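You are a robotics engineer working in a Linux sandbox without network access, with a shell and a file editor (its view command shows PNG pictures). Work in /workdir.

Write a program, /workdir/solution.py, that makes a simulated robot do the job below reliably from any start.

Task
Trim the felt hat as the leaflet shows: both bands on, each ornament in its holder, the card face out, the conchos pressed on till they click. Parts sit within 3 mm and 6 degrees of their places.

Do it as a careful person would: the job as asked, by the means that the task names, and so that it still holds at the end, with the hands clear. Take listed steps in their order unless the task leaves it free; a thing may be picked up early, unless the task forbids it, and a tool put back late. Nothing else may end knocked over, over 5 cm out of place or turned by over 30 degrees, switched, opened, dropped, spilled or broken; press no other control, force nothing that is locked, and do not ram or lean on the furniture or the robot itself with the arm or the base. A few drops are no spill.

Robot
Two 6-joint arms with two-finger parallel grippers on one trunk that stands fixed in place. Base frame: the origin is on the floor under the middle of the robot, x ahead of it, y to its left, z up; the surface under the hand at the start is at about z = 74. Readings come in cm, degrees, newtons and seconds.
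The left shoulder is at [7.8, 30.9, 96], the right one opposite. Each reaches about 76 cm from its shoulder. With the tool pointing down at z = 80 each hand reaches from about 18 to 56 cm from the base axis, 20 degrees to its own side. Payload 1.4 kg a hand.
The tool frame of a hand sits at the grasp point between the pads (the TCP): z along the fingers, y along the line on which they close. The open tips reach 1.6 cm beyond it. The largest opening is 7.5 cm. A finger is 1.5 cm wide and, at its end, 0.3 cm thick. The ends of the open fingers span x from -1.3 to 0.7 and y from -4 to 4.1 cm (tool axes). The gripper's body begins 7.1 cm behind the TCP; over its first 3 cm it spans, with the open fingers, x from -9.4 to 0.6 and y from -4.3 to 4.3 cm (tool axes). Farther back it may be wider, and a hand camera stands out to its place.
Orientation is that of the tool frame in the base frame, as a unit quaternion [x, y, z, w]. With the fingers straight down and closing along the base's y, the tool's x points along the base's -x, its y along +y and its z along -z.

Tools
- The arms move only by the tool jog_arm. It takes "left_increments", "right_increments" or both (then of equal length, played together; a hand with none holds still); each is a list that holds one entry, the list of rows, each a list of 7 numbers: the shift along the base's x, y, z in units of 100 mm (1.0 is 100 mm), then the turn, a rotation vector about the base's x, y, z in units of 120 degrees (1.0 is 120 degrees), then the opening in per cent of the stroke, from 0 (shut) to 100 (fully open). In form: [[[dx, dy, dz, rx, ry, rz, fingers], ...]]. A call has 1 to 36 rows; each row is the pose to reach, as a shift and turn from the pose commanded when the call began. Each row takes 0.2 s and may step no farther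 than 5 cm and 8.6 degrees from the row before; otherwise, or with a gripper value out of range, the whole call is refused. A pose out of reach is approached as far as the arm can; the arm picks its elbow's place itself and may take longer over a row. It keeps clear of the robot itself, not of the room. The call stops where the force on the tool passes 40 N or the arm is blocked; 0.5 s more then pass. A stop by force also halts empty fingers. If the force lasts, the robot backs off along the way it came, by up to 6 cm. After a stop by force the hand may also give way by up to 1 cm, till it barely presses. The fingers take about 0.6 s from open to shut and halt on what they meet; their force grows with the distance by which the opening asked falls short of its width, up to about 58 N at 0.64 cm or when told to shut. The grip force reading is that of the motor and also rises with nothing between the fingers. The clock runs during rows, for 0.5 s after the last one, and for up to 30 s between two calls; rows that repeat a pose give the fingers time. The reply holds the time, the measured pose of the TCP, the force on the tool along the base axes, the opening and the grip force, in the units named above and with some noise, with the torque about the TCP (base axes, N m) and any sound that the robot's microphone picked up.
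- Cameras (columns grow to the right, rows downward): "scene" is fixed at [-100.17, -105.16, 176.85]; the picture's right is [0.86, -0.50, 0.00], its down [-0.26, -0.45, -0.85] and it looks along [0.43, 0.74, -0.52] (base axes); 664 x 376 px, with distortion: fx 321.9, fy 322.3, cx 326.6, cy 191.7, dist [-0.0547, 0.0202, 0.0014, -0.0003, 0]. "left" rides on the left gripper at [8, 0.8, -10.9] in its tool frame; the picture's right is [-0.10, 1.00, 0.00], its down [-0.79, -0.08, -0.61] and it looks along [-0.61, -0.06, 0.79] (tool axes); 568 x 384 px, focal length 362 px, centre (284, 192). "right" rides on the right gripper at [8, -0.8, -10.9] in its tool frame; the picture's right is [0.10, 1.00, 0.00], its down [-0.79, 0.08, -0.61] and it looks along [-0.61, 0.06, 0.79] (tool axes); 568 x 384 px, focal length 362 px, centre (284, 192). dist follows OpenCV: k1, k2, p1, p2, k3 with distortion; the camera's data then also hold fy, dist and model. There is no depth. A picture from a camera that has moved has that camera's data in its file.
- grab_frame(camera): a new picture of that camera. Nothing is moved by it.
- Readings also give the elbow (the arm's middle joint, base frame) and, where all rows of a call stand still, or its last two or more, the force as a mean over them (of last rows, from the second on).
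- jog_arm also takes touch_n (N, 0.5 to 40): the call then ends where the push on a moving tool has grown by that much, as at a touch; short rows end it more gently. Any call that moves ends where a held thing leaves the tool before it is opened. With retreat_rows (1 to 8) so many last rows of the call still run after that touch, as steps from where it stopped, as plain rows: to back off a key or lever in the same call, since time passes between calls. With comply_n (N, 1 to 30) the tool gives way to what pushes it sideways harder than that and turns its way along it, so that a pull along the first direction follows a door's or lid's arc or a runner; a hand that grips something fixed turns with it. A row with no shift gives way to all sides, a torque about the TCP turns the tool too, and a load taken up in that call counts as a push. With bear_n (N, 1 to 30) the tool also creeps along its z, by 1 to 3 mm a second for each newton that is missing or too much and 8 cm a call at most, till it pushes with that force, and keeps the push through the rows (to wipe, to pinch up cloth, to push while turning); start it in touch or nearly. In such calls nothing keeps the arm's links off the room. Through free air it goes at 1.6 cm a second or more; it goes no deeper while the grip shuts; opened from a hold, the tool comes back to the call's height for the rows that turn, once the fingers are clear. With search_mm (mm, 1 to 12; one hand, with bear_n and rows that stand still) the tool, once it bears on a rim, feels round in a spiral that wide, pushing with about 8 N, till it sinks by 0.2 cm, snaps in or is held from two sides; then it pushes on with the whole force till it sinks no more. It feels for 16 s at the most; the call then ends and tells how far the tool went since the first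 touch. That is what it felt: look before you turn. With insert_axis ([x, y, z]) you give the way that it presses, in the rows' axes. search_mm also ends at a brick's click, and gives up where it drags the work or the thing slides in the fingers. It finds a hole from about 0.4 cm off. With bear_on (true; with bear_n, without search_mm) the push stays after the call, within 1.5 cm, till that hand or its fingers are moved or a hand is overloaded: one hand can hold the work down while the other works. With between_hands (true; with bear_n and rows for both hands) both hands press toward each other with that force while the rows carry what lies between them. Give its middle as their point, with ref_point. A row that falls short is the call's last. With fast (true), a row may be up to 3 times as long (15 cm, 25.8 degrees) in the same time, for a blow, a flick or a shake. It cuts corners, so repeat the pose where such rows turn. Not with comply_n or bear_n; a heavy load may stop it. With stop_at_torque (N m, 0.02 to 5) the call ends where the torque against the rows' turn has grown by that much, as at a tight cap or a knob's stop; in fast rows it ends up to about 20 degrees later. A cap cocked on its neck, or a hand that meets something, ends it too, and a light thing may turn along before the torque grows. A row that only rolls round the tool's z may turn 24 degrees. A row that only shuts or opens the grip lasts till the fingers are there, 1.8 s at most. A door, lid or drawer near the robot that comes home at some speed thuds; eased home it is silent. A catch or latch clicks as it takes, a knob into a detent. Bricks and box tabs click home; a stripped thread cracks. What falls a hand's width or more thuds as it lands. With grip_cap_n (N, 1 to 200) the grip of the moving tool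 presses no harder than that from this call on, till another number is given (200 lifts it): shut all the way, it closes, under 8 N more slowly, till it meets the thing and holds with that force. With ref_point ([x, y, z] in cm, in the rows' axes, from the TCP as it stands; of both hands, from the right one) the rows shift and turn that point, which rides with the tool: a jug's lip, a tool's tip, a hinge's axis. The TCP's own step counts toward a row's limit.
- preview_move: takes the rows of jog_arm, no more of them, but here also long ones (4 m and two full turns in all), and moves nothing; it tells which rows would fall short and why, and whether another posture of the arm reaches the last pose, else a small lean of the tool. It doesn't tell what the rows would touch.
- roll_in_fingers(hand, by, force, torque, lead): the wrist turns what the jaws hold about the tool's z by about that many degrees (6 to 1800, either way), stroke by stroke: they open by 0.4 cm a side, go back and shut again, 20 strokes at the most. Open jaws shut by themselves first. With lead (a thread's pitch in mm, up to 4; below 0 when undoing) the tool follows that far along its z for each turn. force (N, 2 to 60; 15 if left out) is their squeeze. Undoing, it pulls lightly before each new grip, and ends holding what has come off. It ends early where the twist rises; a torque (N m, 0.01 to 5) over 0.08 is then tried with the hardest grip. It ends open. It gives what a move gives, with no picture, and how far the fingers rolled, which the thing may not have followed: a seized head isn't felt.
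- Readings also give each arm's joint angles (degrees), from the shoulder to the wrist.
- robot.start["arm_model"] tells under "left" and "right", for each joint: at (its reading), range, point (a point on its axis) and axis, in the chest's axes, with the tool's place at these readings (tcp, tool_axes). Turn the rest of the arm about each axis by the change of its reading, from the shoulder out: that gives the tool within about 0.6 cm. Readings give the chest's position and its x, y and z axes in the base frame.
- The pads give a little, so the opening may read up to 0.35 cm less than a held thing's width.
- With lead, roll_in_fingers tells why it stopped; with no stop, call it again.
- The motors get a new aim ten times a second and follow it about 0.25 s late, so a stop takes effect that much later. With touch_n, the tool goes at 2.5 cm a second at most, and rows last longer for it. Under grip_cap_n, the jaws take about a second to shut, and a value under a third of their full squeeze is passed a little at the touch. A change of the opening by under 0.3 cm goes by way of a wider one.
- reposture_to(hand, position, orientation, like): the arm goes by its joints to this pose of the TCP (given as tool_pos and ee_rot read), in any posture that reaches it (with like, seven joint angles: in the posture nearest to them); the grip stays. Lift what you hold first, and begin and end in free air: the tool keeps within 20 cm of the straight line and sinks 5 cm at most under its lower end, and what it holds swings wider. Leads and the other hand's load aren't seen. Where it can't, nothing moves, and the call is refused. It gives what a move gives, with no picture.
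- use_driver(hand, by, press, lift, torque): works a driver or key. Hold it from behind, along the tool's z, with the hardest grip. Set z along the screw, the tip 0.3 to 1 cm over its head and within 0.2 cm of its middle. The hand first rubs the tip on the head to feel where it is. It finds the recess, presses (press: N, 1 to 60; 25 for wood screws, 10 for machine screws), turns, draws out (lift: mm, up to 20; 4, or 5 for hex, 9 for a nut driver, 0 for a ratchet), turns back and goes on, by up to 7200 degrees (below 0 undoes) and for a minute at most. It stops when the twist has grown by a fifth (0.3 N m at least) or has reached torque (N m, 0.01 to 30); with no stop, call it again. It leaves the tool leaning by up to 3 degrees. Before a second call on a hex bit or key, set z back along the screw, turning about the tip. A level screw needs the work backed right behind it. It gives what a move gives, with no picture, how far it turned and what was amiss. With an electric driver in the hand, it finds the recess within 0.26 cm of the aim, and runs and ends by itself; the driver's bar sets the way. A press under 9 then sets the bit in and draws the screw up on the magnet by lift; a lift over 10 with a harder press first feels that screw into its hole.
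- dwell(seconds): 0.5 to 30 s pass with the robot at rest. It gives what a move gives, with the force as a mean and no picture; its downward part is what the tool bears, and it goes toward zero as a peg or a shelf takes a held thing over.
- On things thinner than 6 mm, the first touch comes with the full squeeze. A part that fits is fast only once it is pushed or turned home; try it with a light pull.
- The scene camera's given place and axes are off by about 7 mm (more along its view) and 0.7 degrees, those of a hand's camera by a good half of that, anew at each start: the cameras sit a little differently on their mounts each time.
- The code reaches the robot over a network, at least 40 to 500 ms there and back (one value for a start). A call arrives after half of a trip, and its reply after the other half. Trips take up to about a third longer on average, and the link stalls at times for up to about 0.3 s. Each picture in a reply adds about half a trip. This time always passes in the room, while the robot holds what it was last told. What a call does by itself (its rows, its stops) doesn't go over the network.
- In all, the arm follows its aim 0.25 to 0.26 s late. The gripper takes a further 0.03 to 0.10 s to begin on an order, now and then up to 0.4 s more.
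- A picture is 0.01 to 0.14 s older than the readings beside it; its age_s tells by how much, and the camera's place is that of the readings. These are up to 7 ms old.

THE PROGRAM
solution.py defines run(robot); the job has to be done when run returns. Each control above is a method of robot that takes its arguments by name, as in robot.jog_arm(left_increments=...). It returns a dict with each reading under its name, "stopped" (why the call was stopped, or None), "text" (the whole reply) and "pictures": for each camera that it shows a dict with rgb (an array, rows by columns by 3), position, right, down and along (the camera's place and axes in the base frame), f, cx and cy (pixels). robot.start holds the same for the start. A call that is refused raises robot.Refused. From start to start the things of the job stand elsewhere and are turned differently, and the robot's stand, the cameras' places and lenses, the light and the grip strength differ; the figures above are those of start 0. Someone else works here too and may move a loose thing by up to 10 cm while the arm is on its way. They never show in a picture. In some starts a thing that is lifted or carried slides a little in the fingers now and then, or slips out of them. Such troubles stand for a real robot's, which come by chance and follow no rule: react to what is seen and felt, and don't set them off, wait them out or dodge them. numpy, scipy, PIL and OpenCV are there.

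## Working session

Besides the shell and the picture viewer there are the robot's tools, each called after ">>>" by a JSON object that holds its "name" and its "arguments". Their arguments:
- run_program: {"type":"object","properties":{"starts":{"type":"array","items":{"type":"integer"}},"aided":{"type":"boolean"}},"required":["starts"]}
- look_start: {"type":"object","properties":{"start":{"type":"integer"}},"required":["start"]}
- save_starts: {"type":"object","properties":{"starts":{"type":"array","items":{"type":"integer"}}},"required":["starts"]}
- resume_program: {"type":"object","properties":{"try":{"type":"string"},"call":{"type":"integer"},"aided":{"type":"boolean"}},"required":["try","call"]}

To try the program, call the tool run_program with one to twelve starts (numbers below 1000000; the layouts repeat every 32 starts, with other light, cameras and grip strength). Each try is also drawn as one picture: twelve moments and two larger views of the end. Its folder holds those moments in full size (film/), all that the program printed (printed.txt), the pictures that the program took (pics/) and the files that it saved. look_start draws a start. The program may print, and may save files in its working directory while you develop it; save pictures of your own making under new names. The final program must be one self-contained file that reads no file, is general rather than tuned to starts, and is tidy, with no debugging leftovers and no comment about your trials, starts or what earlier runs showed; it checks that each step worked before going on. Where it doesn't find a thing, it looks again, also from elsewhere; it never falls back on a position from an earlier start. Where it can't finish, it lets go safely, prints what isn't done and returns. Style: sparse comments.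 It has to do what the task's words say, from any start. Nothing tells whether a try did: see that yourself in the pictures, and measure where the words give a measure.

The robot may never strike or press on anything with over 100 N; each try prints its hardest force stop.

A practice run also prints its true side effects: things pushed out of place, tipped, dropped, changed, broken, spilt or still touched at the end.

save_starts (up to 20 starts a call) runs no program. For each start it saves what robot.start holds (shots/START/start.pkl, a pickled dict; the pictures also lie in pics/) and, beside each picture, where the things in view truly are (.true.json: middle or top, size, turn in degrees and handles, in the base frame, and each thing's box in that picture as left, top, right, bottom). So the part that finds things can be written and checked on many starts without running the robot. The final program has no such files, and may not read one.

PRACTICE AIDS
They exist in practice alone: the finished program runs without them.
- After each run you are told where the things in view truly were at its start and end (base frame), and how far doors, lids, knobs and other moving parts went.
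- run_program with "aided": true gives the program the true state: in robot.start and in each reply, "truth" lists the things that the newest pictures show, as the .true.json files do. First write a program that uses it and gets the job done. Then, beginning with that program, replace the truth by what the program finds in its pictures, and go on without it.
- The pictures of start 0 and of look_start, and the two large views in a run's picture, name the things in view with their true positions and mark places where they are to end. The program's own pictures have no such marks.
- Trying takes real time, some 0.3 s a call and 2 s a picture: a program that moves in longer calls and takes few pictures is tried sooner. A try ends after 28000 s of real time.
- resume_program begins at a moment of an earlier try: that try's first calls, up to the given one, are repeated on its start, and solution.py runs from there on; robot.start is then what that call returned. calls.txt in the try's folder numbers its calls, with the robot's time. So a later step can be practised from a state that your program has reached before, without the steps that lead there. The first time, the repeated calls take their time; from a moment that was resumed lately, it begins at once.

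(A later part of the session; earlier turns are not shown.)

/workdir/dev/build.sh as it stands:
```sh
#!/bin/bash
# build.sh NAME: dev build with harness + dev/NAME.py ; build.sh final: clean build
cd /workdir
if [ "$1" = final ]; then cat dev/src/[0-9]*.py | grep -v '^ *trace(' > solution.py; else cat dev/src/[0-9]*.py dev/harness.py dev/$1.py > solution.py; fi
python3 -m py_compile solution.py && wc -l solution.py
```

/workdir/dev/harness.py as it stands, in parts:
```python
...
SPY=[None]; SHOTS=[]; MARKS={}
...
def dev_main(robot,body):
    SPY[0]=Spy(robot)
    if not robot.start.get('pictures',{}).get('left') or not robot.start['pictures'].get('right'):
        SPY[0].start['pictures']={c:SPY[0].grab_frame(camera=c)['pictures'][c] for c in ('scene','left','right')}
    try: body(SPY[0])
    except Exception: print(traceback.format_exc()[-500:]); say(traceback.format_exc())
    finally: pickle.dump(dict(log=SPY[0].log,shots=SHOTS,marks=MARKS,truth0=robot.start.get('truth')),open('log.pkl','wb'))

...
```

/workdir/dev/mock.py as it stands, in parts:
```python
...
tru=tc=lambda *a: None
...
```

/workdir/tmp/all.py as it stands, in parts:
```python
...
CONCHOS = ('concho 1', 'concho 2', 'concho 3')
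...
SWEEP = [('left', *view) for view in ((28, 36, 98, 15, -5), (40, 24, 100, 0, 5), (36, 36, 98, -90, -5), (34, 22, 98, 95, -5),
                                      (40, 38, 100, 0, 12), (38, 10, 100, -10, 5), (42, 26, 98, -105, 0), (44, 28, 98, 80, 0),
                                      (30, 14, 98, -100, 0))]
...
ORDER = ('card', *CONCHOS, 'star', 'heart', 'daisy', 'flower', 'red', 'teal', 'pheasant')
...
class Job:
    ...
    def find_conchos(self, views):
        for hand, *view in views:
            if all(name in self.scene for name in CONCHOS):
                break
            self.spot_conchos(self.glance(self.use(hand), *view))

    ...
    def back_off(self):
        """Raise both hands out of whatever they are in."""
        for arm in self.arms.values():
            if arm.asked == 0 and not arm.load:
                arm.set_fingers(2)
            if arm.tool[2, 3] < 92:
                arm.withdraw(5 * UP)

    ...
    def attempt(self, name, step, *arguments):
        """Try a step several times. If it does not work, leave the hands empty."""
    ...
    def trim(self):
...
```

View /workdir/tmp/a.png

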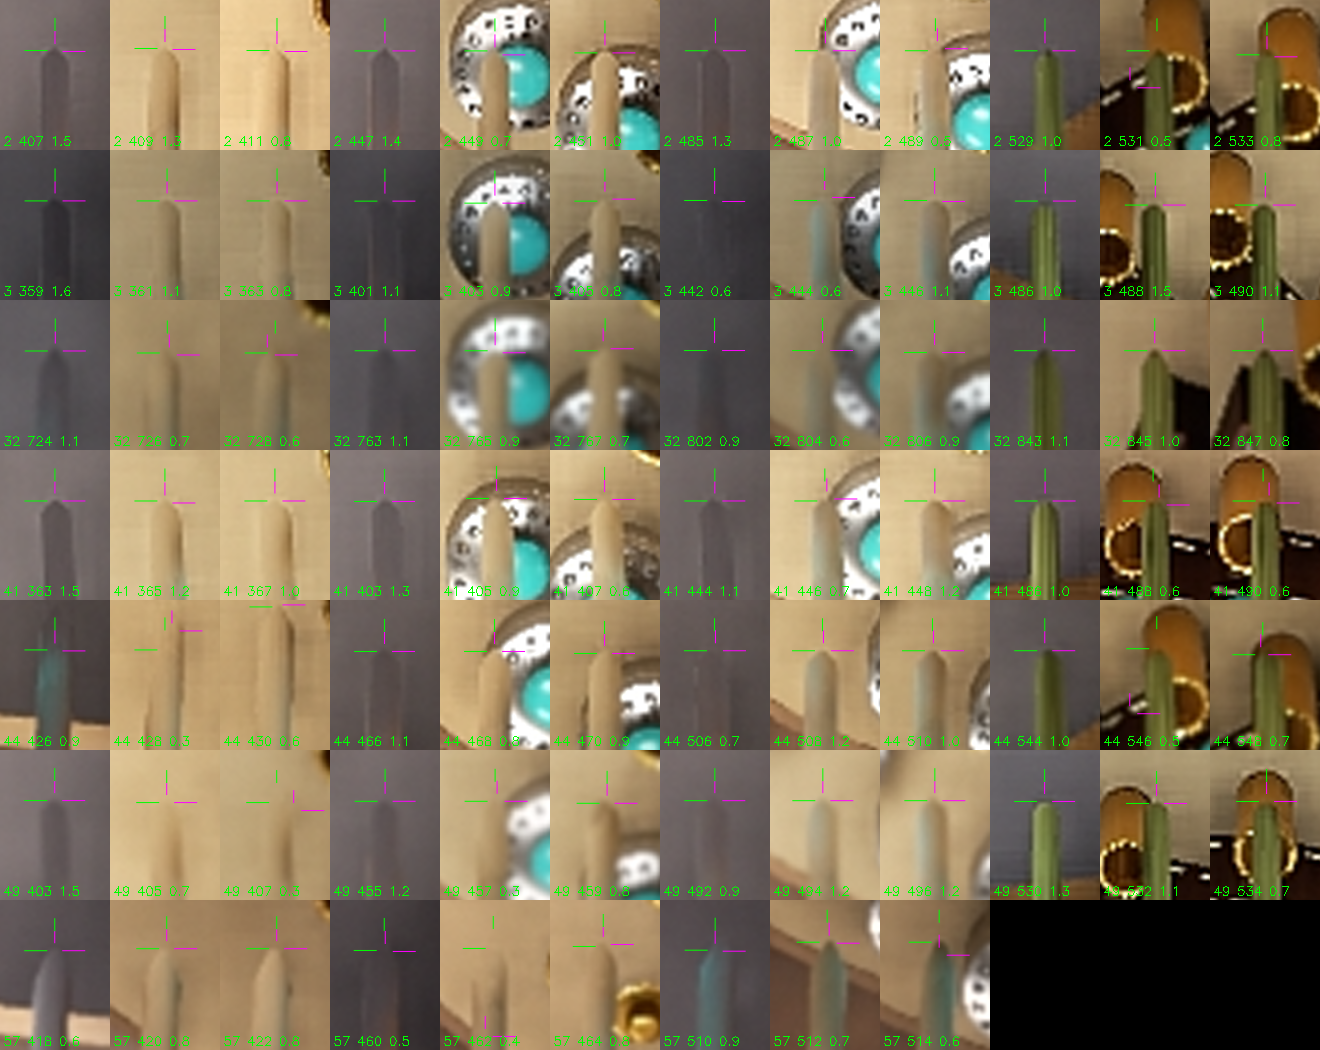

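```bash
cd /workdir; cat > dev/h1.py <<'E'
def body(r):
    job=Job(r); sc=job.scene
    if not (job.attempt('survey',job.survey) and job.attempt('hat',job.turn_hat)): return
    print('hat',int(SPY[0].t),tru('hat'))
    job.find_conchos(SWEEP)
    for name in CONCHOS:
        if name not in sc: print('missing',name); continue
        if sc[name][0,3]>58 or sc[name][0,3]<24:
            p=sc[name][:2,3]; print(name,p,job.attempt(name,job.fit_concho,name),int(SPY[0].t))
    job.back_off()
def run(robot): dev_main(robot,body)
E
cat > dev/full.py <<'E'
def body(r):
    job=Job(r)
    try: job.trim()
    finally: print('not done',[(n,str(job.troubles.get(n))) for n in ('leather band','bead band',*ORDER) if n not in job.done],int(SPY[0].t))
def run(robot): dev_main(robot,body)
E
dev/build.sh h1; export OMP_NUM_THREADS=1; nohup python3 dev/mock.py '[n for n in range(32) if n not in (1,9,10,21,25)]' > tmp/mock_all.txt 2>&1 &
```

```text
2173 solution.py
```

>>> {"name": "run_program", "arguments": {"starts": [64,43,84,85,33,73,89,42], "aided": true}}

```text
start 64: the program ran to its end; ended at 718 s after 379 calls; force stops 0; side effects: none; picture: runs/029_start64/film.png
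truly, at the start (base frame, cm): western felt hat middle [38.7, -17.4, 79.6], turned 90.0 degrees; leather hat band middle [33.8, 12.6, 76.2], turned -90.0 degrees; turquoise bead hat band middle [33.7, -48.8, 76.0], turned -88.0 degrees; barred pheasant feather middle [49.1, 15.8, 82.6], turned -90.0 degrees; teal feather middle [49.4, 4.2, 82.0], turned -90.0 degrees; dried button flower middle [49.2, 10.0, 80.3], turned -90.0 degrees; star hat pick middle [50.5, -56.6, 78.7], turned -87.0 degrees; heart hat pick middle [50.0, -45.0, 78.5], turned -88.0 degrees; daisy hat pick middle [50.3, -50.8, 78.6], turned -87.0 degrees; small playing card middle [49.5, -39.4, 77.8], turned -88.0 degrees; silver concho middle [60.1, 9.8, 74.5], turned -86.0 degrees; silver concho middle [26.5, 27.3, 74.5], turned -142.0 degrees; silver concho middle [64.9, 10.6, 74.5], turned -38.0 degrees; hat pick board middle [38.2, -48.6, 75.5], turned -88.0 degrees; feather board middle [37.5, 13.0, 75.9], turned -90.0 degrees
truly, at the end (base frame, cm): western felt hat middle [39.7, -17.8, 79.6], turned -83.0 degrees; leather hat band middle [33.8, 12.6, 76.2], turned -90.0 degrees; turquoise bead hat band middle [33.5, -49.3, 76.0], turned -86.0 degrees; barred pheasant feather middle [49.1, 15.8, 82.6], turned -90.0 degrees; teal feather middle [49.4, 4.2, 82.0], turned -90.0 degrees; red feather middle [49.2, 21.6, 81.4], turned -90.0 degrees; dried button flower middle [49.2, 10.0, 80.3], turned -90.0 degrees; heart hat pick middle [49.9, -45.1, 78.5], turned -87.0 degrees; small playing card middle [49.5, -39.5, 77.8], turned -87.0 degrees; silver concho middle [45.7, -30.0, 75.1], turned 112.0 degrees; silver concho middle [41.4, -31.5, 75.1], turned 149.0 degrees; hat pick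 board middle [38.1, -48.8, 75.5], turned -87.0 degrees; hat trimming leaflet middle [70.9, -20.8, 87.3], turned -104.0 degrees; feather board middle [37.5, 13.0, 75.9], turned -90.0 degrees
hat 442 ([39.6, -17.7, 79.6], -83.0, 0, [74.0, 85.2])
concho 2 [65.27 10.06] True 612
concho 3 [60.38  9.32] True 715

start 43: the program ran to its end; ended at 309 s after 111 calls; force stops 0; side effects: none; picture: runs/029_start43/film.png
truly, at the start (base frame, cm): western felt hat middle [34.9, -4.8, 79.6], turned 5.0 degrees; leather hat band middle [28.8, 27.6, 76.2], turned -90.0 degrees; turquoise bead hat band middle [25.0, -35.1, 76.0], turned -91.0 degrees; barred pheasant feather middle [44.1, 30.8, 82.6], turned -90.0 degrees; teal feather middle [44.4, 19.2, 82.0], turned -90.0 degrees; red feather middle [44.2, 36.6, 81.4], turned -90.0 degrees; dried button flower middle [44.2, 25.0, 80.3], turned -90.0 degrees; heart hat pick middle [41.4, -32.2, 78.5], turned -90.0 degrees; small playing card middle [41.2, -26.6, 77.8], turned -91.0 degrees; silver concho middle [42.7, 44.4, 74.5], turned -31.0 degrees; silver concho middle [49.2, 40.5, 74.5], turned -160.0 degrees; feather board middle [32.5, 28.0, 75.9], turned -90.0 degrees; hat pick board middle [29.5, -35.2, 75.5], turned -91.0 degrees; hat trimming leaflet middle [67.2, -2.7, 87.3], turned -98.0 degrees
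truly, at the end (base frame, cm): western felt hat middle [33.2, -3.8, 79.6], turned -96.0 degrees; leather hat band middle [28.8, 27.6, 76.2], turned -90.0 degrees; turquoise bead hat band middle [25.0, -35.1, 76.0], turned -91.0 degrees; barred pheasant feather middle [44.1, 30.8, 82.6], turned -90.0 degrees; teal feather middle [44.4, 19.2, 82.0], turned -90.0 degrees; red feather middle [44.2, 36.6, 81.4], turned -90.0 degrees; dried button flower middle [44.2, 25.0, 80.3], turned -90.0 degrees; star hat pick middle [41.3, -43.8, 78.7], turned -90.0 degrees; heart hat pick middle [41.4, -32.2, 78.5], turned -90.0 degrees; daisy hat pick middle [41.3, -38.0, 78.6], turned -90.0 degrees; small playing card middle [41.2, -26.6, 77.8], turned -91.0 degrees; silver concho middle [29.3, 32.7, 75.3], turned -90.0 degrees; silver concho middle [42.7, 44.4, 74.5], turned -31.0 degrees; silver concho middle [49.2, 40.5, 74.5], turned -160.0 degrees; feather board middle [32.5, 28.0, 75.9], turned -90.0 degrees; hat pick board middle [29.5, -35.2, 75.5], turned -91.0 degrees
hat 297 ([33.2, -3.8, 79.6], -96.0, 0, [74.0, 85.2])

start 84: the program ran to its end; ended at 452 s after 182 calls; force stops 0; side effects: none; picture: runs/029_start84/film.png
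truly, at the start (base frame, cm): western felt hat middle [43.2, -21.2, 79.6], turned -4.0 degrees; leather hat band middle [38.8, 12.6, 76.2], turned -90.0 degrees; turquoise bead hat band middle [38.0, -51.0, 76.0], turned -90.0 degrees; barred pheasant feather middle [54.1, 15.8, 82.6], turned -90.0 degrees; teal feather middle [54.4, 4.2, 82.0], turned -90.0 degrees; red feather middle [54.2, 21.6, 81.4], turned -90.0 degrees; dried button flower middle [54.2, 10.0, 80.3], turned -90.0 degrees; star hat pick middle [54.4, -59.5, 78.7], turned -90.0 degrees; heart hat pick middle [54.5, -48.0, 78.5], turned -90.0 degrees; daisy hat pick middle [54.5, -53.7, 78.6], turned -90.0 degrees; small playing card middle [54.2, -42.3, 77.8], turned -90.0 degrees; silver concho middle [35.7, 26.8, 74.5], turned -116.0 degrees; silver concho middle [62.4, -1.4, 74.5], turned -73.0 degrees; silver concho middle [50.4, -2.5, 74.5], turned -4.0 degrees; hat pick board middle [42.5, -51.0, 75.5], turned -90.0 degrees; feather board middle [42.5, 13.0, 75.9], turned -90.0 degrees
truly, at the end (base frame, cm): western felt hat middle [41.4, -22.3, 79.6], turned -81.0 degrees; leather hat band middle [38.8, 12.6, 76.2], turned -90.0 degrees; turquoise bead hat band middle [38.0, -51.0, 76.0], turned -90.0 degrees; barred pheasant feather middle [54.1, 15.8, 82.6], turned -90.0 degrees; teal feather middle [54.4, 4.2, 82.0], turned -90.0 degrees; red feather middle [54.2, 21.6, 81.4], turned -90.0 degrees; dried button flower middle [54.2, 10.0, 80.3], turned -90.0 degrees; star hat pick middle [54.4, -59.5, 78.7], turned -90.0 degrees; heart hat pick middle [54.5, -48.0, 78.5], turned -90.0 degrees; daisy hat pick middle [54.5, -53.7, 78.6], turned -90.0 degrees; small playing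 card middle [54.2, -42.3, 77.8], turned -90.0 degrees; silver concho middle [47.9, -34.3, 75.1], turned -154.0 degrees; silver concho middle [50.4, -2.5, 74.5], turned -4.0 degrees; hat pick board middle [42.5, -51.0, 75.5], turned -90.0 degrees; hat trimming leaflet middle [77.8, -16.3, 87.3], turned -88.0 degrees
hat 296 ([41.2, -22.1, 79.6], -82.0, 0, [74.0, 85.2])
concho 3 [62.53 -1.6 ] True 447

start 85: the program ran to its end; ended at 613 s after 260 calls; force stops 0; side effects: none; picture: runs/029_start85/film.png
truly, at the start (base frame, cm): western felt hat middle [45.4, -8.4, 79.6], turned 178.0 degrees; leather hat band middle [37.2, 22.0, 76.2], turned -90.0 degrees; turquoise bead hat band middle [38.4, -38.3, 76.0], turned -93.0 degrees; barred pheasant feather middle [52.6, 25.2, 82.6], turned -90.0 degrees; teal feather middle [52.9, 13.6, 82.0], turned -90.0 degrees; red feather middle [52.6, 31.0, 81.4], turned -90.0 degrees; dried button flower middle [52.7, 19.4, 80.3], turned -90.0 degrees; star hat pick middle [54.3, -47.8, 78.7], turned -93.0 degrees; daisy hat pick middle [54.6, -42.0, 78.6], turned -93.0 degrees; small playing card middle [55.1, -30.6, 77.8], turned -93.0 degrees; silver concho middle [52.1, 39.4, 74.5], turned -144.0 degrees; silver concho middle [61.6, 19.5, 74.5], turned 163.0 degrees; hat pick board middle [42.9, -38.6, 75.5], turned -93.0 degrees; feather board middle [41.0, 22.4, 75.9], turned -90.0 degrees
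truly, at the end (base frame, cm): western felt hat middle [43.2, -8.6, 79.6], turned -97.0 degrees; leather hat band middle [37.2, 22.0, 76.2], turned -90.0 degrees; turquoise bead hat band middle [38.4, -38.3, 76.0], turned -93.0 degrees; barred pheasant feather middle [52.6, 25.2, 82.6], turned -90.0 degrees; teal feather middle [52.9, 13.6, 82.0], turned -90.0 degrees; red feather middle [52.6, 31.0, 81.4], turned -90.0 degrees; star hat pick middle [54.3, -47.8, 78.7], turned -93.0 degrees; small playing card middle [55.1, -30.6, 77.8], turned -93.0 degrees; silver concho middle [46.0, -22.0, 75.1], turned -129.0 degrees; silver concho middle [41.5, -22.3, 75.1], turned 17.0 degrees; hat pick board middle [42.9, -38.6, 75.5], turned -93.0 degrees; hat trimming leaflet middle [76.7, -6.1, 87.3], turned -94.0 degrees; feather board middle [41.0, 22.4, 75.9], turned -90.0 degrees
hat 285 ([43.2, -8.6, 79.6], -98.0, 0, [74.0, 85.2])
concho 2 [61.15 20.22] True 432
concho 3 [67.65 25.16] True 609

start 33: the program ran to its end; ended at 579 s after 387 calls; force stops 0; side effects: none; picture: runs/029_start33/film.png
truly, at the start (base frame, cm): western felt hat middle [48.3, -8.0, 79.6], turned -88.0 degrees; leather hat band middle [39.1, 24.5, 76.2], turned -95.0 degrees; turquoise bead hat band middle [35.9, -41.9, 76.0], turned -85.0 degrees; barred pheasant feather middle [54.7, 26.1, 82.6], turned -95.0 degrees; teal feather middle [53.8, 14.6, 82.0], turned -95.0 degrees; dried button flower middle [54.2, 20.4, 80.3], turned -95.0 degrees; star hat pick middle [53.0, -48.9, 78.7], turned -85.0 degrees; heart hat pick middle [52.0, -37.3, 78.5], turned -85.0 degrees; daisy hat pick middle [52.5, -43.1, 78.6], turned -85.0 degrees; small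 playing card middle [51.2, -31.7, 77.8], turned -85.0 degrees; silver concho middle [75.4, 17.1, 74.5], turned -26.0 degrees; silver concho middle [58.6, 21.1, 74.9], turned 80.0 degrees; silver concho middle [70.9, 23.3, 74.5], turned -146.0 degrees; feather board middle [42.8, 24.5, 75.9], turned -95.0 degrees; hat pick board middle [40.3, -41.5, 75.5], turned -85.0 degrees
truly, at the end (base frame, cm): western felt hat middle [48.3, -8.0, 79.6], turned -88.0 degrees; leather hat band middle [39.1, 24.5, 76.2], turned -95.0 degrees; turquoise bead hat band middle [35.9, -41.9, 76.0], turned -85.0 degrees; barred pheasant feather middle [54.7, 26.1, 82.6], turned -95.0 degrees; teal feather middle [53.8, 14.6, 82.0], turned -95.0 degrees; star hat pick middle [53.0, -48.9, 78.7], turned -85.0 degrees; heart hat pick middle [52.0, -37.3, 78.5], turned -85.0 degrees; daisy hat pick middle [52.5, -43.1, 78.6], turned -85.0 degrees; small playing card middle [51.2, -31.7, 77.8], turned -85.0 degrees; silver concho middle [75.4, 17.1, 74.5], turned -26.0 degrees; silver concho middle [69.9, 23.6, 74.5], turned -146.0 degrees; feather board middle [42.8, 24.5, 75.9], turned -95.0 degrees; hat pick board middle [40.3, -41.5, 75.5], turned -85.0 degrees; hat trimming leaflet middle [77.2, -11.0, 87.3], turned -84.0 degrees
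hat 151 ([48.3, -8.0, 79.6], -88.0, 0, [74.0, 85.2])
88 232 FAILED concho 1 a concho is not where it was
116 280 FAILED concho 1 there is no free way
139 310 FAILED concho 1 there is no free way
178 346 FAILED concho 1 there is no free way
217 384 FAILED concho 1 there is no free way
concho 1 [59.32 21.03] False 391
346 477 FAILED concho 2 a concho is not where it was
354 496 FAILED concho 2 a concho is not where it was
363 519 FAILED concho 2 a concho is not where it was
372 544 FAILED concho 2 a concho is not where it was
381 566 FAILED concho 2 a concho is not where it was
concho 2 [71.76 23.25] False 571
386 575 FAILED concho 3 a concho is out of reach
concho 3 [76.31 17.03] False 579

start 73: the program ran to its end; ended at 248 s after 193 calls; force stops 0; side effects: none; picture: runs/029_start73/film.png
truly, at the start (base frame, cm): western felt hat middle [39.3, -9.6, 79.6], turned -88.0 degrees; leather hat band middle [27.0, 24.2, 76.2], turned -83.0 degrees; turquoise bead hat band middle [27.9, -40.7, 76.0], turned -90.0 degrees; barred pheasant feather middle [44.2, 24.0, 82.6], turned -91.0 degrees; teal feather middle [44.3, 12.4, 82.0], turned -91.0 degrees; red feather middle [44.3, 29.8, 81.4], turned -91.0 degrees; dried button flower middle [44.2, 18.2, 80.3], turned -91.0 degrees; star hat pick middle [44.4, -49.1, 78.7], turned -89.0 degrees; heart hat pick middle [44.3, -37.5, 78.5], turned -89.0 degrees; daisy hat pick middle [44.3, -43.3, 78.6], turned -89.0 degrees; small playing card middle [44.0, -31.9, 77.8], turned -90.0 degrees; silver concho middle [44.7, 41.7, 74.5], turned -13.0 degrees; hat pick board middle [32.4, -40.7, 75.5], turned -90.0 degrees; feather board middle [32.5, 21.3, 75.9], turned -91.0 degrees
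truly, at the end (base frame, cm): western felt hat middle [39.3, -9.6, 79.6], turned -88.0 degrees; leather hat band middle [27.0, 24.2, 76.2], turned -83.0 degrees; turquoise bead hat band middle [27.9, -40.7, 76.0], turned -90.0 degrees; barred pheasant feather middle [44.2, 24.0, 82.6], turned -91.0 degrees; teal feather middle [44.3, 12.4, 82.0], turned -91.0 degrees; red feather middle [44.3, 29.8, 81.4], turned -91.0 degrees; dried button flower middle [44.2, 18.2, 80.3], turned -91.0 degrees; star hat pick middle [44.4, -49.1, 78.7], turned -89.0 degrees; heart hat pick middle [44.3, -37.5, 78.5], turned -89.0 degrees; daisy hat pick middle [44.3, -43.3, 78.6], turned -89.0 degrees; small playing card middle [44.0, -31.9, 77.8], turned -90.0 degrees; silver concho middle [17.6, -8.2, 74.5], turned -31.0 degrees; hat pick board middle [32.4, -40.7, 75.5], turned -90.0 degrees; feather board middle [32.5, 21.3, 75.9], turned -91.0 degrees
hat 150 ([39.3, -9.6, 79.6], -88.0, 0, [74.0, 85.2])
193 219 FAILED concho 3 a concho is out of reach
concho 3 [16.82 -8.27] False 219

start 89: the program ran to its end; ended at 594 s after 406 calls; force stops 0; side effects: none; picture: runs/029_start89/film.png
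truly, at the start (base frame, cm): western felt hat middle [47.6, -13.1, 79.6], turned -90.0 degrees; leather hat band middle [37.8, 20.3, 76.2], turned -91.0 degrees; turquoise bead hat band middle [38.3, -45.2, 76.0], turned -94.0 degrees; barred pheasant feather middle [53.2, 23.3, 82.6], turned -91.0 degrees; teal feather middle [53.3, 11.7, 82.0], turned -91.0 degrees; dried button flower middle [53.2, 17.5, 80.3], turned -91.0 degrees; star hat pick middle [54.1, -54.9, 78.7], turned -94.0 degrees; heart hat pick middle [54.9, -43.3, 78.5], turned -94.0 degrees; daisy hat pick middle [54.5, -49.1, 78.6], turned -94.0 degrees; small playing card middle [55.1, -37.7, 77.8], turned -94.0 degrees; hat pick board middle [42.8, -45.5, 75.5], turned -94.0 degrees; feather board middle [41.5, 20.6, 75.9], turned -91.0 degrees
truly, at the end (base frame, cm): western felt hat middle [47.6, -13.1, 79.6], turned -90.0 degrees; leather hat band middle [37.8, 20.3, 76.2], turned -91.0 degrees; turquoise bead hat band middle [38.3, -45.2, 76.0], turned -94.0 degrees; barred pheasant feather middle [53.2, 23.3, 82.6], turned -91.0 degrees; teal feather middle [53.3, 11.7, 82.0], turned -91.0 degrees; red feather middle [53.3, 29.1, 81.4], turned -91.0 degrees; dried button flower middle [53.2, 17.5, 80.3], turned -91.0 degrees; star hat pick middle [54.1, -54.9, 78.7], turned -94.0 degrees; heart hat pick middle [54.9, -43.3, 78.5], turned -94.0 degrees; daisy hat pick middle [54.5, -49.1, 78.6], turned -94.0 degrees; small playing card middle [55.1, -37.7, 77.8], turned -94.0 degrees; silver concho middle [66.4, 16.3, 74.5], turned -156.0 degrees; silver concho middle [27.9, -14.6, 74.5], turned -166.0 degrees; feather board middle [41.5, 20.6, 75.9], turned -91.0 degrees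; hat pick board middle [42.8, -45.5, 75.5], turned -94.0 degrees
hat 147 ([47.6, -13.1, 79.6], -90.0, 0, [74.0, 85.2])
144 290 FAILED concho 1 a concho is not where it was
217 368 FAILED concho 1 a concho is not where it was
280 445 FAILED concho 1 a concho is not where it was
346 518 FAILED concho 1 a concho is not where it was
406 593 FAILED concho 1 a concho is not where it was
concho 1 [71.12 13.4 ] False 593

start 42: the program ran to its end; ended at 655 s after 768 calls; force stops 0; side effects: none; picture: runs/029_start42/film.png
truly, at the start (base frame, cm): western felt hat middle [37.5, -9.0, 79.6], turned -90.0 degrees; leather hat band middle [26.7, 21.7, 76.2], turned -92.0 degrees; turquoise bead hat band middle [28.5, -42.1, 76.0], turned -81.0 degrees; barred pheasant feather middle [42.1, 24.4, 82.6], turned -92.0 degrees; teal feather middle [42.0, 12.8, 82.0], turned -92.0 degrees; red feather middle [42.3, 30.2, 81.4], turned -92.0 degrees; dried button flower middle [42.0, 18.6, 80.3], turned -92.0 degrees; star hat pick middle [46.1, -47.9, 78.7], turned -81.0 degrees; heart hat pick middle [44.2, -36.5, 78.5], turned -81.0 degrees; daisy hat pick middle [45.2, -42.2, 78.6], turned -81.0 degrees; small playing card middle [43.1, -31.0, 77.8], turned -81.0 degrees; silver concho middle [30.4, 42.7, 74.5], turned 129.0 degrees; silver concho middle [50.9, 22.1, 74.5], turned 83.0 degrees; hat pick board middle [32.9, -41.4, 75.5], turned -81.0 degrees; feather board middle [30.4, 22.0, 75.9], turned -92.0 degrees
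truly, at the end (base frame, cm): western felt hat middle [38.7, -6.7, 79.6], turned -71.0 degrees; leather hat band middle [26.7, 21.7, 76.2], turned -92.0 degrees; turquoise bead hat band middle [28.5, -42.1, 76.0], turned -81.0 degrees; barred pheasant feather middle [42.1, 24.4, 82.6], turned -92.0 degrees; star hat pick middle [46.1, -47.9, 78.7], turned -81.0 degrees; heart hat pick middle [44.2, -36.5, 78.5], turned -81.0 degrees; daisy hat pick middle [45.2, -42.2, 78.6], turned -81.0 degrees; small playing card middle [43.1, -31.0, 77.8], turned -81.0 degrees; silver concho middle [22.1, -3.8, 74.5], turned -156.0 degrees; hat pick board middle [32.9, -41.4, 75.5], turned -81.0 degrees; feather board middle [30.4, 22.0, 75.9], turned -92.0 degrees
hat 151 ([37.5, -9.0, 79.6], -90.0, 0, [74.0, 85.2])
122 236 FAILED concho 3 the concho 3 is not where it was
129 254 FAILED concho 3 a concho is not where it was
447 456 FAILED concho 3 a concho is not where it was
614 573 FAILED concho 3 the concho 3 is not where it was
766 650 FAILED concho 3 the concho 3 is not where it was
concho 3 [19.9  -1.96] False 652
```

```bash
cd /workdir; cat tmp/mock_all.txt | cut -c1-330 | sed 's/leat . [0-9.]*, bead . [0-9.]*, //; s/(y[^)]*)//g'; sed -n '/DONE hat/,$p' runs/029_start89/trace.txt | cut -c1-170 | head -48
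```

```text
0 clock 960 cpu 30 | stroke r -10 [ 39. -17.], stroke r -90 [ 39. -17.], card 4.6, c1 l 1.8 t0, relay 1.1, c2 l 3.1 t38, relay 0.0, c3 l 2.5 t30, relay 0.0, star 3.6, heart 0.4, daisy 0.9, flower 1.2, red 0.7, teal 2.0, pheasant 1.4
2 clock 895 cpu 38 | card 3.1, c1 l 0.0 t0, relay 0.8, c2 l 6.9 t20, relay 0.0, FAILED concho 2: there is no free way, relay 0.0, c3 l 0.0 t0, relay 0.0, star 0.0, heart 0.0, daisy 0.1, flower 0.2, red 0.1, teal 0.3, pheasant 0.5
3 clock 855 cpu 36 | card 4.5, c1 l 0.0 t0, relay 1.8, c2 l 0.0 t0, relay 0.0, c3 r 0.6 t0, star 1.5, heart 0.9, daisy 0.1, flower 0.1, red 0.8, teal 0.2, pheasant 0.2
4 clock 905 cpu 55 | card 3.3, c1 l 0.0 t0, relay 1.1, c2 l 0.0 t0, relay 0.1, c3 l 2.6 t30, relay 0.4, star 0.3, heart 0.0, daisy 0.1, flower 0.0, red 0.0, teal 0.1, pheasant 0.1
5 clock 892 cpu 130 | card 3.7, c1 l 0.0 t0, relay 1.2, c2 l 0.8 t10, relay 0.0, c3 l 0.1 t0, relay 0.0, star 0.5, heart 0.1, daisy 0.1, flower 0.0, red 0.0, teal 0.1, pheasant 0.1
6 clock 872 cpu 68 | card 4.3, c1 l 1.8 t20, relay 1.4, c2 r 2.5 t0, c3 l 2.8 t30, relay 0.0, star 1.1, heart 0.6, daisy 0.1, flower 0.3, red 0.5, teal 0.2, pheasant 0.3
7 clock 891 cpu 125 | card 3.6, c1 l 0.0 t0, relay 1.4, c2 l 1.0 t10, relay 0.6, c3 l 1.7 t20, relay 0.7, star 0.8, heart 0.2, daisy 0.1, flower 0.0, red 0.0, teal 0.1, pheasant 0.1
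8 clock 848 cpu 112 | card 2.9, c1 l 0.0 t0, relay 0.8, c2 l 0.0 t0, relay 0.0, c3 r 0.8 t0, star 0.5, heart 0.0, daisy 0.1, flower 0.0, red 0.0, teal 0.1, pheasant 0.1
11 clock 915 cpu 76 | stroke r -90 [35. -5.], card 3.7, c1 l 0.8 t0, relay 2.1, c2 l 0.0 t0, relay 0.8, c3 l 0.0 t0, relay 0.8, star 2.7, heart 0.6, daisy 0.1, flower 0.0, red 0.1, teal 0.1, pheasant 0.1
12 clock 873 cpu 35 | card 2.9, c1 l 0.8 t0, relay 0.8, c2 r 0.0 t0, c3 l 1.5 t10, relay 0.5, star 2.7, heart 0.0, daisy 1.0, flower 0.4, red 1.3, teal 1.2, pheasant 1.2
13 clock 845 cpu 23 | card 2.9, c1 l 1.3 t10, relay 0.8, c2 r 0.0 t0, c3 l 0.0 t0, relay 0.3, star 0.9, heart 0.0, daisy 0.1, flower 0.2, red 0.4, teal 0.4, pheasant 1.2
14 clock 860 cpu 27 | card 4.0, c1 r 2.9 t20, c2 l 2.5 t20, relay 0.7, c3 l 1.6 t20, relay 0.6, star 1.6, heart 0.9, daisy 0.2, flower 0.0, red 0.4, teal 0.1, pheasant 0.1
15 clock 819 cpu 23 | card 3.5, c1 l 0.0 t0, relay 0.8, c2 l 5.3 t38, relay 0.0, star 0.9, heart 0.0, daisy 0.3, flower 0.4, red 0.4, teal 1.1, pheasant 1.4
16 clock 895 cpu 39 | leat l 0.8, FAILED leather band: there is no free way, bead r 0.8, card 3.5, c1 l 0.0 t0, relay 2.5, c2 l 1.6 t20, relay 2.7, c3 l 0.0 t0, relay 1.7, star 1.6, heart 0.0, daisy 0.1, flower 0.0, red 0.0, teal 0.1, pheasant 0.1
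17 clock 863 cpu 33 | card 2.9, c1 l 0.0 t0, relay 0.8, c2 l 0.1 t0, relay 0.0, c3 r 0.0 t0, star 0.5, heart 0.0, daisy 0.1, flower 0.0, red 0.0, teal 0.1, pheasant 0.1
18 clock 874 cpu 42 | card 4.5, c1 l 1.3 t10, relay 0.8, c2 l 0.0 t0, relay 0.1, c3 r 2.9 t20, star 2.9, heart 0.0, daisy 0.8, flower 2.5, red 2.7, teal 2.1, pheasant 3.4
19 clock 895 cpu 26 | card 3.1, c1 l 0.0 t0, relay 0.8, c2 l 0.0 t0, relay 0.0, c3 l 2.3 t20, relay 0.0, star 0.0, heart 0.0, daisy 0.1, flower 0.2, red 0.1, teal 0.2, pheasant 0.5
20 clock 898 cpu 19 | stroke r -90 [ 43. -21.], card 4.0, c1 l 0.0 t0, relay 0.8, c2 r 3.1 t38, relay 1.0, c3 r 0.0 t0, star 7.7, heart 3.6, daisy 7.2, stroke r -90 [ 41. -17.], flower 1.8, red 1.6, teal 7.3(y180
22 clock 654 cpu 12 | card 3.6, star 6.5, heart 1.5, daisy 5.1, flower 1.3, red 1.8, teal 2.7, pheasant 2.1
23 clock 831 cpu 20 | card 3.8, c1 l 0.0 t0, relay 0.8, c2 l 0.0 t0, relay 0.0, star 0.3, heart 0.0, daisy 0.1, flower 0.4, red 0.2, teal 1.1, pheasant 0.7
24 clock 667 cpu 10 | card 3.8, star 5.9, heart 0.7, daisy 4.3, stroke r -90 [ 44. -15.], flower 0.4, red 0.8, teal 7.0, pheasant 1.7
26 clock 834 cpu 15 | card 3.5, c1 l 0.0 t0, relay 0.9, c2 l 0.0 t0, relay 0.1, star 4.8, heart 0.1, daisy 2.5, flower 1.3, red 1.8, teal 2.8, pheasant 2.1
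27 clock 840 cpu 19 | card 4.2, c1 l 2.4 t30, relay 0.8, c2 l 5.6 t20, relay 0.6, star 2.9, heart 0.0, daisy 0.8, flower 2.2, red 3.7, teal 2.6, pheasant 2.8
28 clock 818 cpu 25 | card 4.3, c1 l 0.0 t0, relay 1.4, c2 l 3.0 t38, relay 0.2, star 1.1, heart 0.6, daisy 0.1, flower 0.3, red 0.5, teal 0.2, pheasant 0.3
29 clock 809 cpu 27 | card 2.9, c1 l 0.0 t0, relay 1.7, c2 l 0.0 t0, relay 1.0, star 1.9, heart 0.5, daisy 0.1, flower 0.0, red 0.0, teal 0.1, pheasant 0.1
30 clock 858 cpu 29 | card 2.9, c1 l 0.0 t0, relay 0.8, c2 l 0.0 t0, relay 0.0, c3 r 0.8 t10, star 0.0, heart 0.0, daisy 0.1, flower 0.2, red 0.2, teal 0.2, pheasant 0.6
31 clock 903 cpu 36 | card 4.0, c1 l 0.3 t0, relay 1.8, c2 l 2.4 t30, relay 0.2, c3 l 2.4 t30, relay 0.0, star 1.2, heart 0.8, daisy 0.1, flower 0.0, red 0.4, teal 0.1, pheasant 0.1
[28 147s] DONE hat | ((47.60 -13.10 79.60) -90.00 0 (74.00 85.20))
[33 157s] spot [70.59 13.62 75.3 ] 0.50 (19)
[50 210s] spot [ 27.86 -15.18  75.3 ] 0.48 (27)
[50 210s] spot [29.14 -7.24 75.3 ] 0.51 (29)
[55 225s] inspect concho 1 ((54 0) (55 0)) [71.72 13.08 74.  ] ([70.3 14.9 74.5] 0)
[111 225s] plan drag concho 1 left (3.80) [-9.9  9.9 -0. ] 48 (330 (48 19.20) 320)
[116 247s] over concho 1 concho  24/42 [71.47 13.17 73.99] ([70.3 14.9 74.5] 0)
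[118 248s] over concho 1 concho  27/42 [71.42 13.2  73.99] ([70.3 14.9 74.5] 0)
[122 251s] over concho 1 concho  23/42 [71.39 13.22 74.  ] ([70.3 14.9 74.5] 0)
[124 253s] drag [ 0.08 -0.19] [ 0.  0. -4.] -0.04 (-5.20 0.90 4.40)
[125 253s] drag [-0.38  0.35] [ 0.15 -0.34 -4.  ] -0.11 (-8.00 2.30 6.00)
[126 255s] drag [-0.97 -0.62] [-1.69  1.7  -4.  ] -0.30 (10.10 -2.40 0.20)
[127 257s] drag [-0.9   0.29] [-3.44  0.58 -4.  ] -0.35 (10.50 -3.30 0.30)
[128 258s] drag [-0.82  0.37] [-5.06  1.11 -4.  ] -0.87 (9.30 -3.90 0.00)
[129 260s] drag [-1.15  0.93] [-6.54  1.77 -4.  ] -0.89 (4.20 -2.30 0.90)
[130 262s] drag [-1.28  1.06] [-8.    3.44 -4.  ] -0.91 (6.30 -4.90 2.90)
[131 264s] drag [-1.35  0.37] [-8.    5.35 -4.  ] -0.90 (3.70 -5.00 2.60)
[132 266s] drag [-1.46 -0.08] [-8.    6.02 -4.  ] -0.88 (3.20 -5.40 3.40)
[133 267s] drag [-1.52 -0.34] [-8.    5.87 -4.  ] -0.86 (7.30 -5.50 3.60)
[134 269s] drag [-1.71 -0.22] [-8.    5.25 -4.  ] -0.82 (3.60 -4.40 2.40)
[135 271s] drag [-1.58 -0.19] [-8.    4.85 -4.  ] -0.89 (-0.80 -2.30 6.20)
[136 272s] drag [-1.55 -0.18] [-8.    4.51 -4.  ] -0.83 (1.70 -1.80 3.40)
[137 273s] drag [-1.5  -0.18] [-8.    4.19 -4.  ] -0.81 (8.20 -1.90 2.00)
[144 290s] inspect concho 1 () None ([66.8 15.8 74.5] 0)
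[144 290s] FAILED concho 1 a concho is not where it was
[148 299s] spot [67.38 14.33 75.3 ] 0.46 (21)
[152 309s] inspect concho 1 ((49 0) (50 0)) [67.6  14.33 74.  ] ([66.8 15.8 74.5] 0)
[184 309s] plan drag concho 1 left (2.50) [-5.66  5.66 -0.  ] 34 (315 (34 13.60) 140)
[188 329s] over concho 1 concho  21/22 [67.76 14.29 74.  ] ([66.8 15.8 74.5] 0)
[192 331s] over concho 1 concho  30/31 [67.77 14.29 74.01] ([66.8 15.8 74.5] 0)
[196 334s] over concho 1 concho  24/25 [67.76 14.28 74.01] ([66.8 15.8 74.5] 0)
[201 339s] drag [0.17 0.1 ] [ 0.  0. -4.] -0.06 (-11.90 1.10 5.10)
[202 340s] drag [-0.1  -0.23] [ 0.31  0.17 -4.  ] -0.09 (-11.20 0.40 5.90)
[203 341s] drag [-0.78  0.25] [-1.7  1.7 -4. ] -0.01 (6.80 -1.60 1.60)
[204 343s] drag [-0.62 -0.63] [-3.1   2.15 -4.  ] -0.88 (5.90 -0.50 -1.10)
[205 345s] drag [-1.18  0.49] [-4.21  1.01 -4.  ] -0.93 (2.30 -1.30 0.30)
[206 346s] drag [-1.27  0.61] [-6.34  1.89 -4.  ] -0.94 (7.70 -1.50 2.50)
[207 348s] drag [-1.33  0.64] [-8.    2.98 -4.  ] -0.92 (8.10 -1.70 2.90)
[208 350s] drag [-1.24  0.41] [-8.    4.14 -4.  ] -0.93 (4.50 -3.10 2.80)
[209 351s] drag [-1.13  0.37] [-8.    4.87 -4.  ] -0.96 (8.00 -3.40 2.90)
[210 352s] drag [-1.14  0.35] [-8.    5.54 -4.  ] -1.06 (-4.10 -3.20 7.70)
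[217 368s] inspect concho 1 () None ([66.7 15.9 74.5] 0)
[217 368s] FAILED concho 1 a concho is not where it was
[221 377s] spot [67.29 14.35 75.3 ] 0.49 (19)
[225 385s] inspect concho 1 ((59 0) (53 0)) [67.41 14.47 74.  ] ([66.7 15.9 74.5] 0)
[249 385s] plan drag concho 1 left (2.50) [-5.66  5.66 -0.  ] 34 (315 (34 13.60) 140)
[255 408s] over concho 1 concho  24/25 [67.58 14.41 74.  ] ([66.7 15.9 74.5] 0)
[257 409s] over concho 1 concho  23/24 [67.58 14.4  74.  ] ([66.7 15.9 74.5] 0)
```

```bash
cd /workdir; sed -n '/DONE hat/,$p' runs/029_start42/trace.txt | cut -c1-200 | head -70; echo; sed -n '/DONE hat/,$p' runs/029_start73/trace.txt | cut -c1-200 | head
```

```text
[27 151s] DONE hat | ((37.50 -9.00 79.60) -90.00 0 (74.00 85.20))
[30 160s] spot [29.76 42.93 75.3 ] 0.52 (29)
[32 165s] spot [50.66 22.64 75.3 ] 0.51 (32)
[34 171s] spot [20.03 -1.49 75.3 ] 0.33 (0)
[42 197s] spot [20.05 -1.62 75.3 ] 0.47 (23)
[48 214s] inspect concho 3 ((50 0) (48 0)) [20.01 -1.29 74.  ] ([19.8 -1.8 74.5] 0)
[119 214s] fetch concho 3 6.48 right 20.00
[122 236s] take concho 3 leather 14/17 hat 16/25 concho  0/33
[122 236s] FAILED concho 3 the concho 3 is not where it was
[129 254s] inspect concho 3 () None ([19.8 -1.8 74.5] 0)
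[129 254s] FAILED concho 3 a concho is not where it was
[145 298s] spot [20.2 -8.7 75.3] 0.44 (0)
[149 313s] spot [20.11 -8.84 75.3 ] 0.44 (28)
[156 328s] inspect concho 3 ((52 0) (51 0)) [20.1  -8.66 74.  ] ([19.9 -9.  74.5] 0)
[413 328s] plan drag concho 3 left (3.68) [ 3.62 13.52 -0.  ] 24 (225 (24 9.60) 60)
[419 417s] over concho 3 hat 15/20 concho  23/39 [20.12 -8.91 74.02] ([19.9 -9.  74.5] 0)
[421 419s] over concho 3 hat 16/19 concho  29/40 [20.13 -8.92 74.02] ([19.9 -9.  74.5] 0)
[423 420s] over concho 3 hat 13/17 concho  27/39 [20.15 -8.91 74.02] ([19.9 -9.  74.5] 0)
[425 423s] drag [ 0.07 -0.1 ] [ 0.  0. -4.] 0.06 (-2.70 4.40 2.10)
[426 424s] drag [ 0.01 -0.16] [ 0.13 -0.19 -4.  ] 0.02 (0.10 -0.10 6.90)
[427 425s] drag [-0.13  0.52] [ 0.62  2.32 -4.  ] 0.11 (1.10 -6.90 2.30)
[428 427s] drag [0.02 0.14] [ 0.39  3.26 -4.  ] 0.16 (0.90 -5.30 2.60)
[429 428s] drag [0.14 0.48] [ 0.43  3.5  -4.  ] 0.18 (0.80 -6.40 3.50)
[430 430s] drag [-0.33 -1.85] [ 0.68  4.37 -4.  ] -0.38 (-0.40 -2.00 0.30)
[431 431s] drag [ 0.21 -0.75] [ 0.08  1.04 -4.  ] -0.75 (1.90 -3.70 1.10)
[432 433s] drag [0.53 0.62] [ 0.46 -0.32 -4.  ] -0.74 (0.70 -5.70 1.70)
[433 434s] drag [0.09 1.3 ] [ 1.42  0.8  -4.  ] -0.70 (-0.40 -6.90 1.20)
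[434 436s] drag [-0.49  1.01] [ 1.59  3.13 -4.  ] -0.70 (0.90 -7.20 1.60)
[435 438s] drag [-0.61  1.3 ] [ 0.7   4.95 -4.  ] -0.71 (0.00 -7.60 3.90)
[436 440s] drag [-0.61  1.13] [-0.4   7.29 -4.  ] -0.79 (-3.80 -3.40 8.50)
[437 441s] drag [-0.45  0.95] [-1.49  8.   -4.  ] -0.86 (0.00 -7.90 12.40)
[438 442s] drag [-0.46  1.02] [-2.3  8.  -4. ] -0.87 (0.80 -6.30 13.60)
[447 456s] inspect concho 3 () None ([19.8 -1.8 74.5] 0)
[447 456s] FAILED concho 3 a concho is not where it was
[462 497s] spot [21.01 -4.12 75.3 ] 0.42 (28)
[468 512s] inspect concho 3 ((53 0) (52 0)) [20.99 -4.05 74.  ] ([20.9 -4.4 74.5] 0)
[596 512s] fetch concho 3 5.51 left 20.00
[600 557s] take concho 3 hat 27/29 concho  30/33
[603 559s] take concho 3 hat 23/24 concho  31/34
[612 570s] grip concho 3 0.01 [-0.89  0.29  0.87 -0.46 -2.09 -0.51]
[614 573s] FAILED concho 3 the concho 3 is not where it was
[621 591s] inspect concho 3 ((54 0) (52 0)) [21.17 -4.17 74.  ] ([21.1 -4.5 74.5] 0)
[750 591s] fetch concho 3 5.15 left 20.00
[753 634s] take concho 3 hat 0/28 concho  30/32
[755 636s] take concho 3 hat 0/24 concho  30/35
[764 647s] grip concho 3 0.00 [-0.65  0.28  0.99  0.04 -2.22  0.05]
[766 650s] FAILED concho 3 the concho 3 is not where it was

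[27 150s] DONE hat | ((39.30 -9.60 79.60) -88.00 0 (74.00 85.20))
[30 158s] spot [44.82 41.29 75.3 ] 0.48 (33)
[32 161s] spot [53.58 25.97 75.3 ] 0.49 (33)
[42 192s] spot [17.1  -8.26 75.3 ] 0.54 (0)
[46 207s] spot [16.89 -8.33 75.3 ] 0.56 (0)
[49 216s] spot [16.94 -8.42 75.3 ] 0.49 (18)
[52 219s] inspect concho 3 ((16 0)) [16.84 -8.21 74.  ] ([17.6 -8.2 74.5] 0)
[193 219s] FAILED concho 3 a concho is out of reach
```

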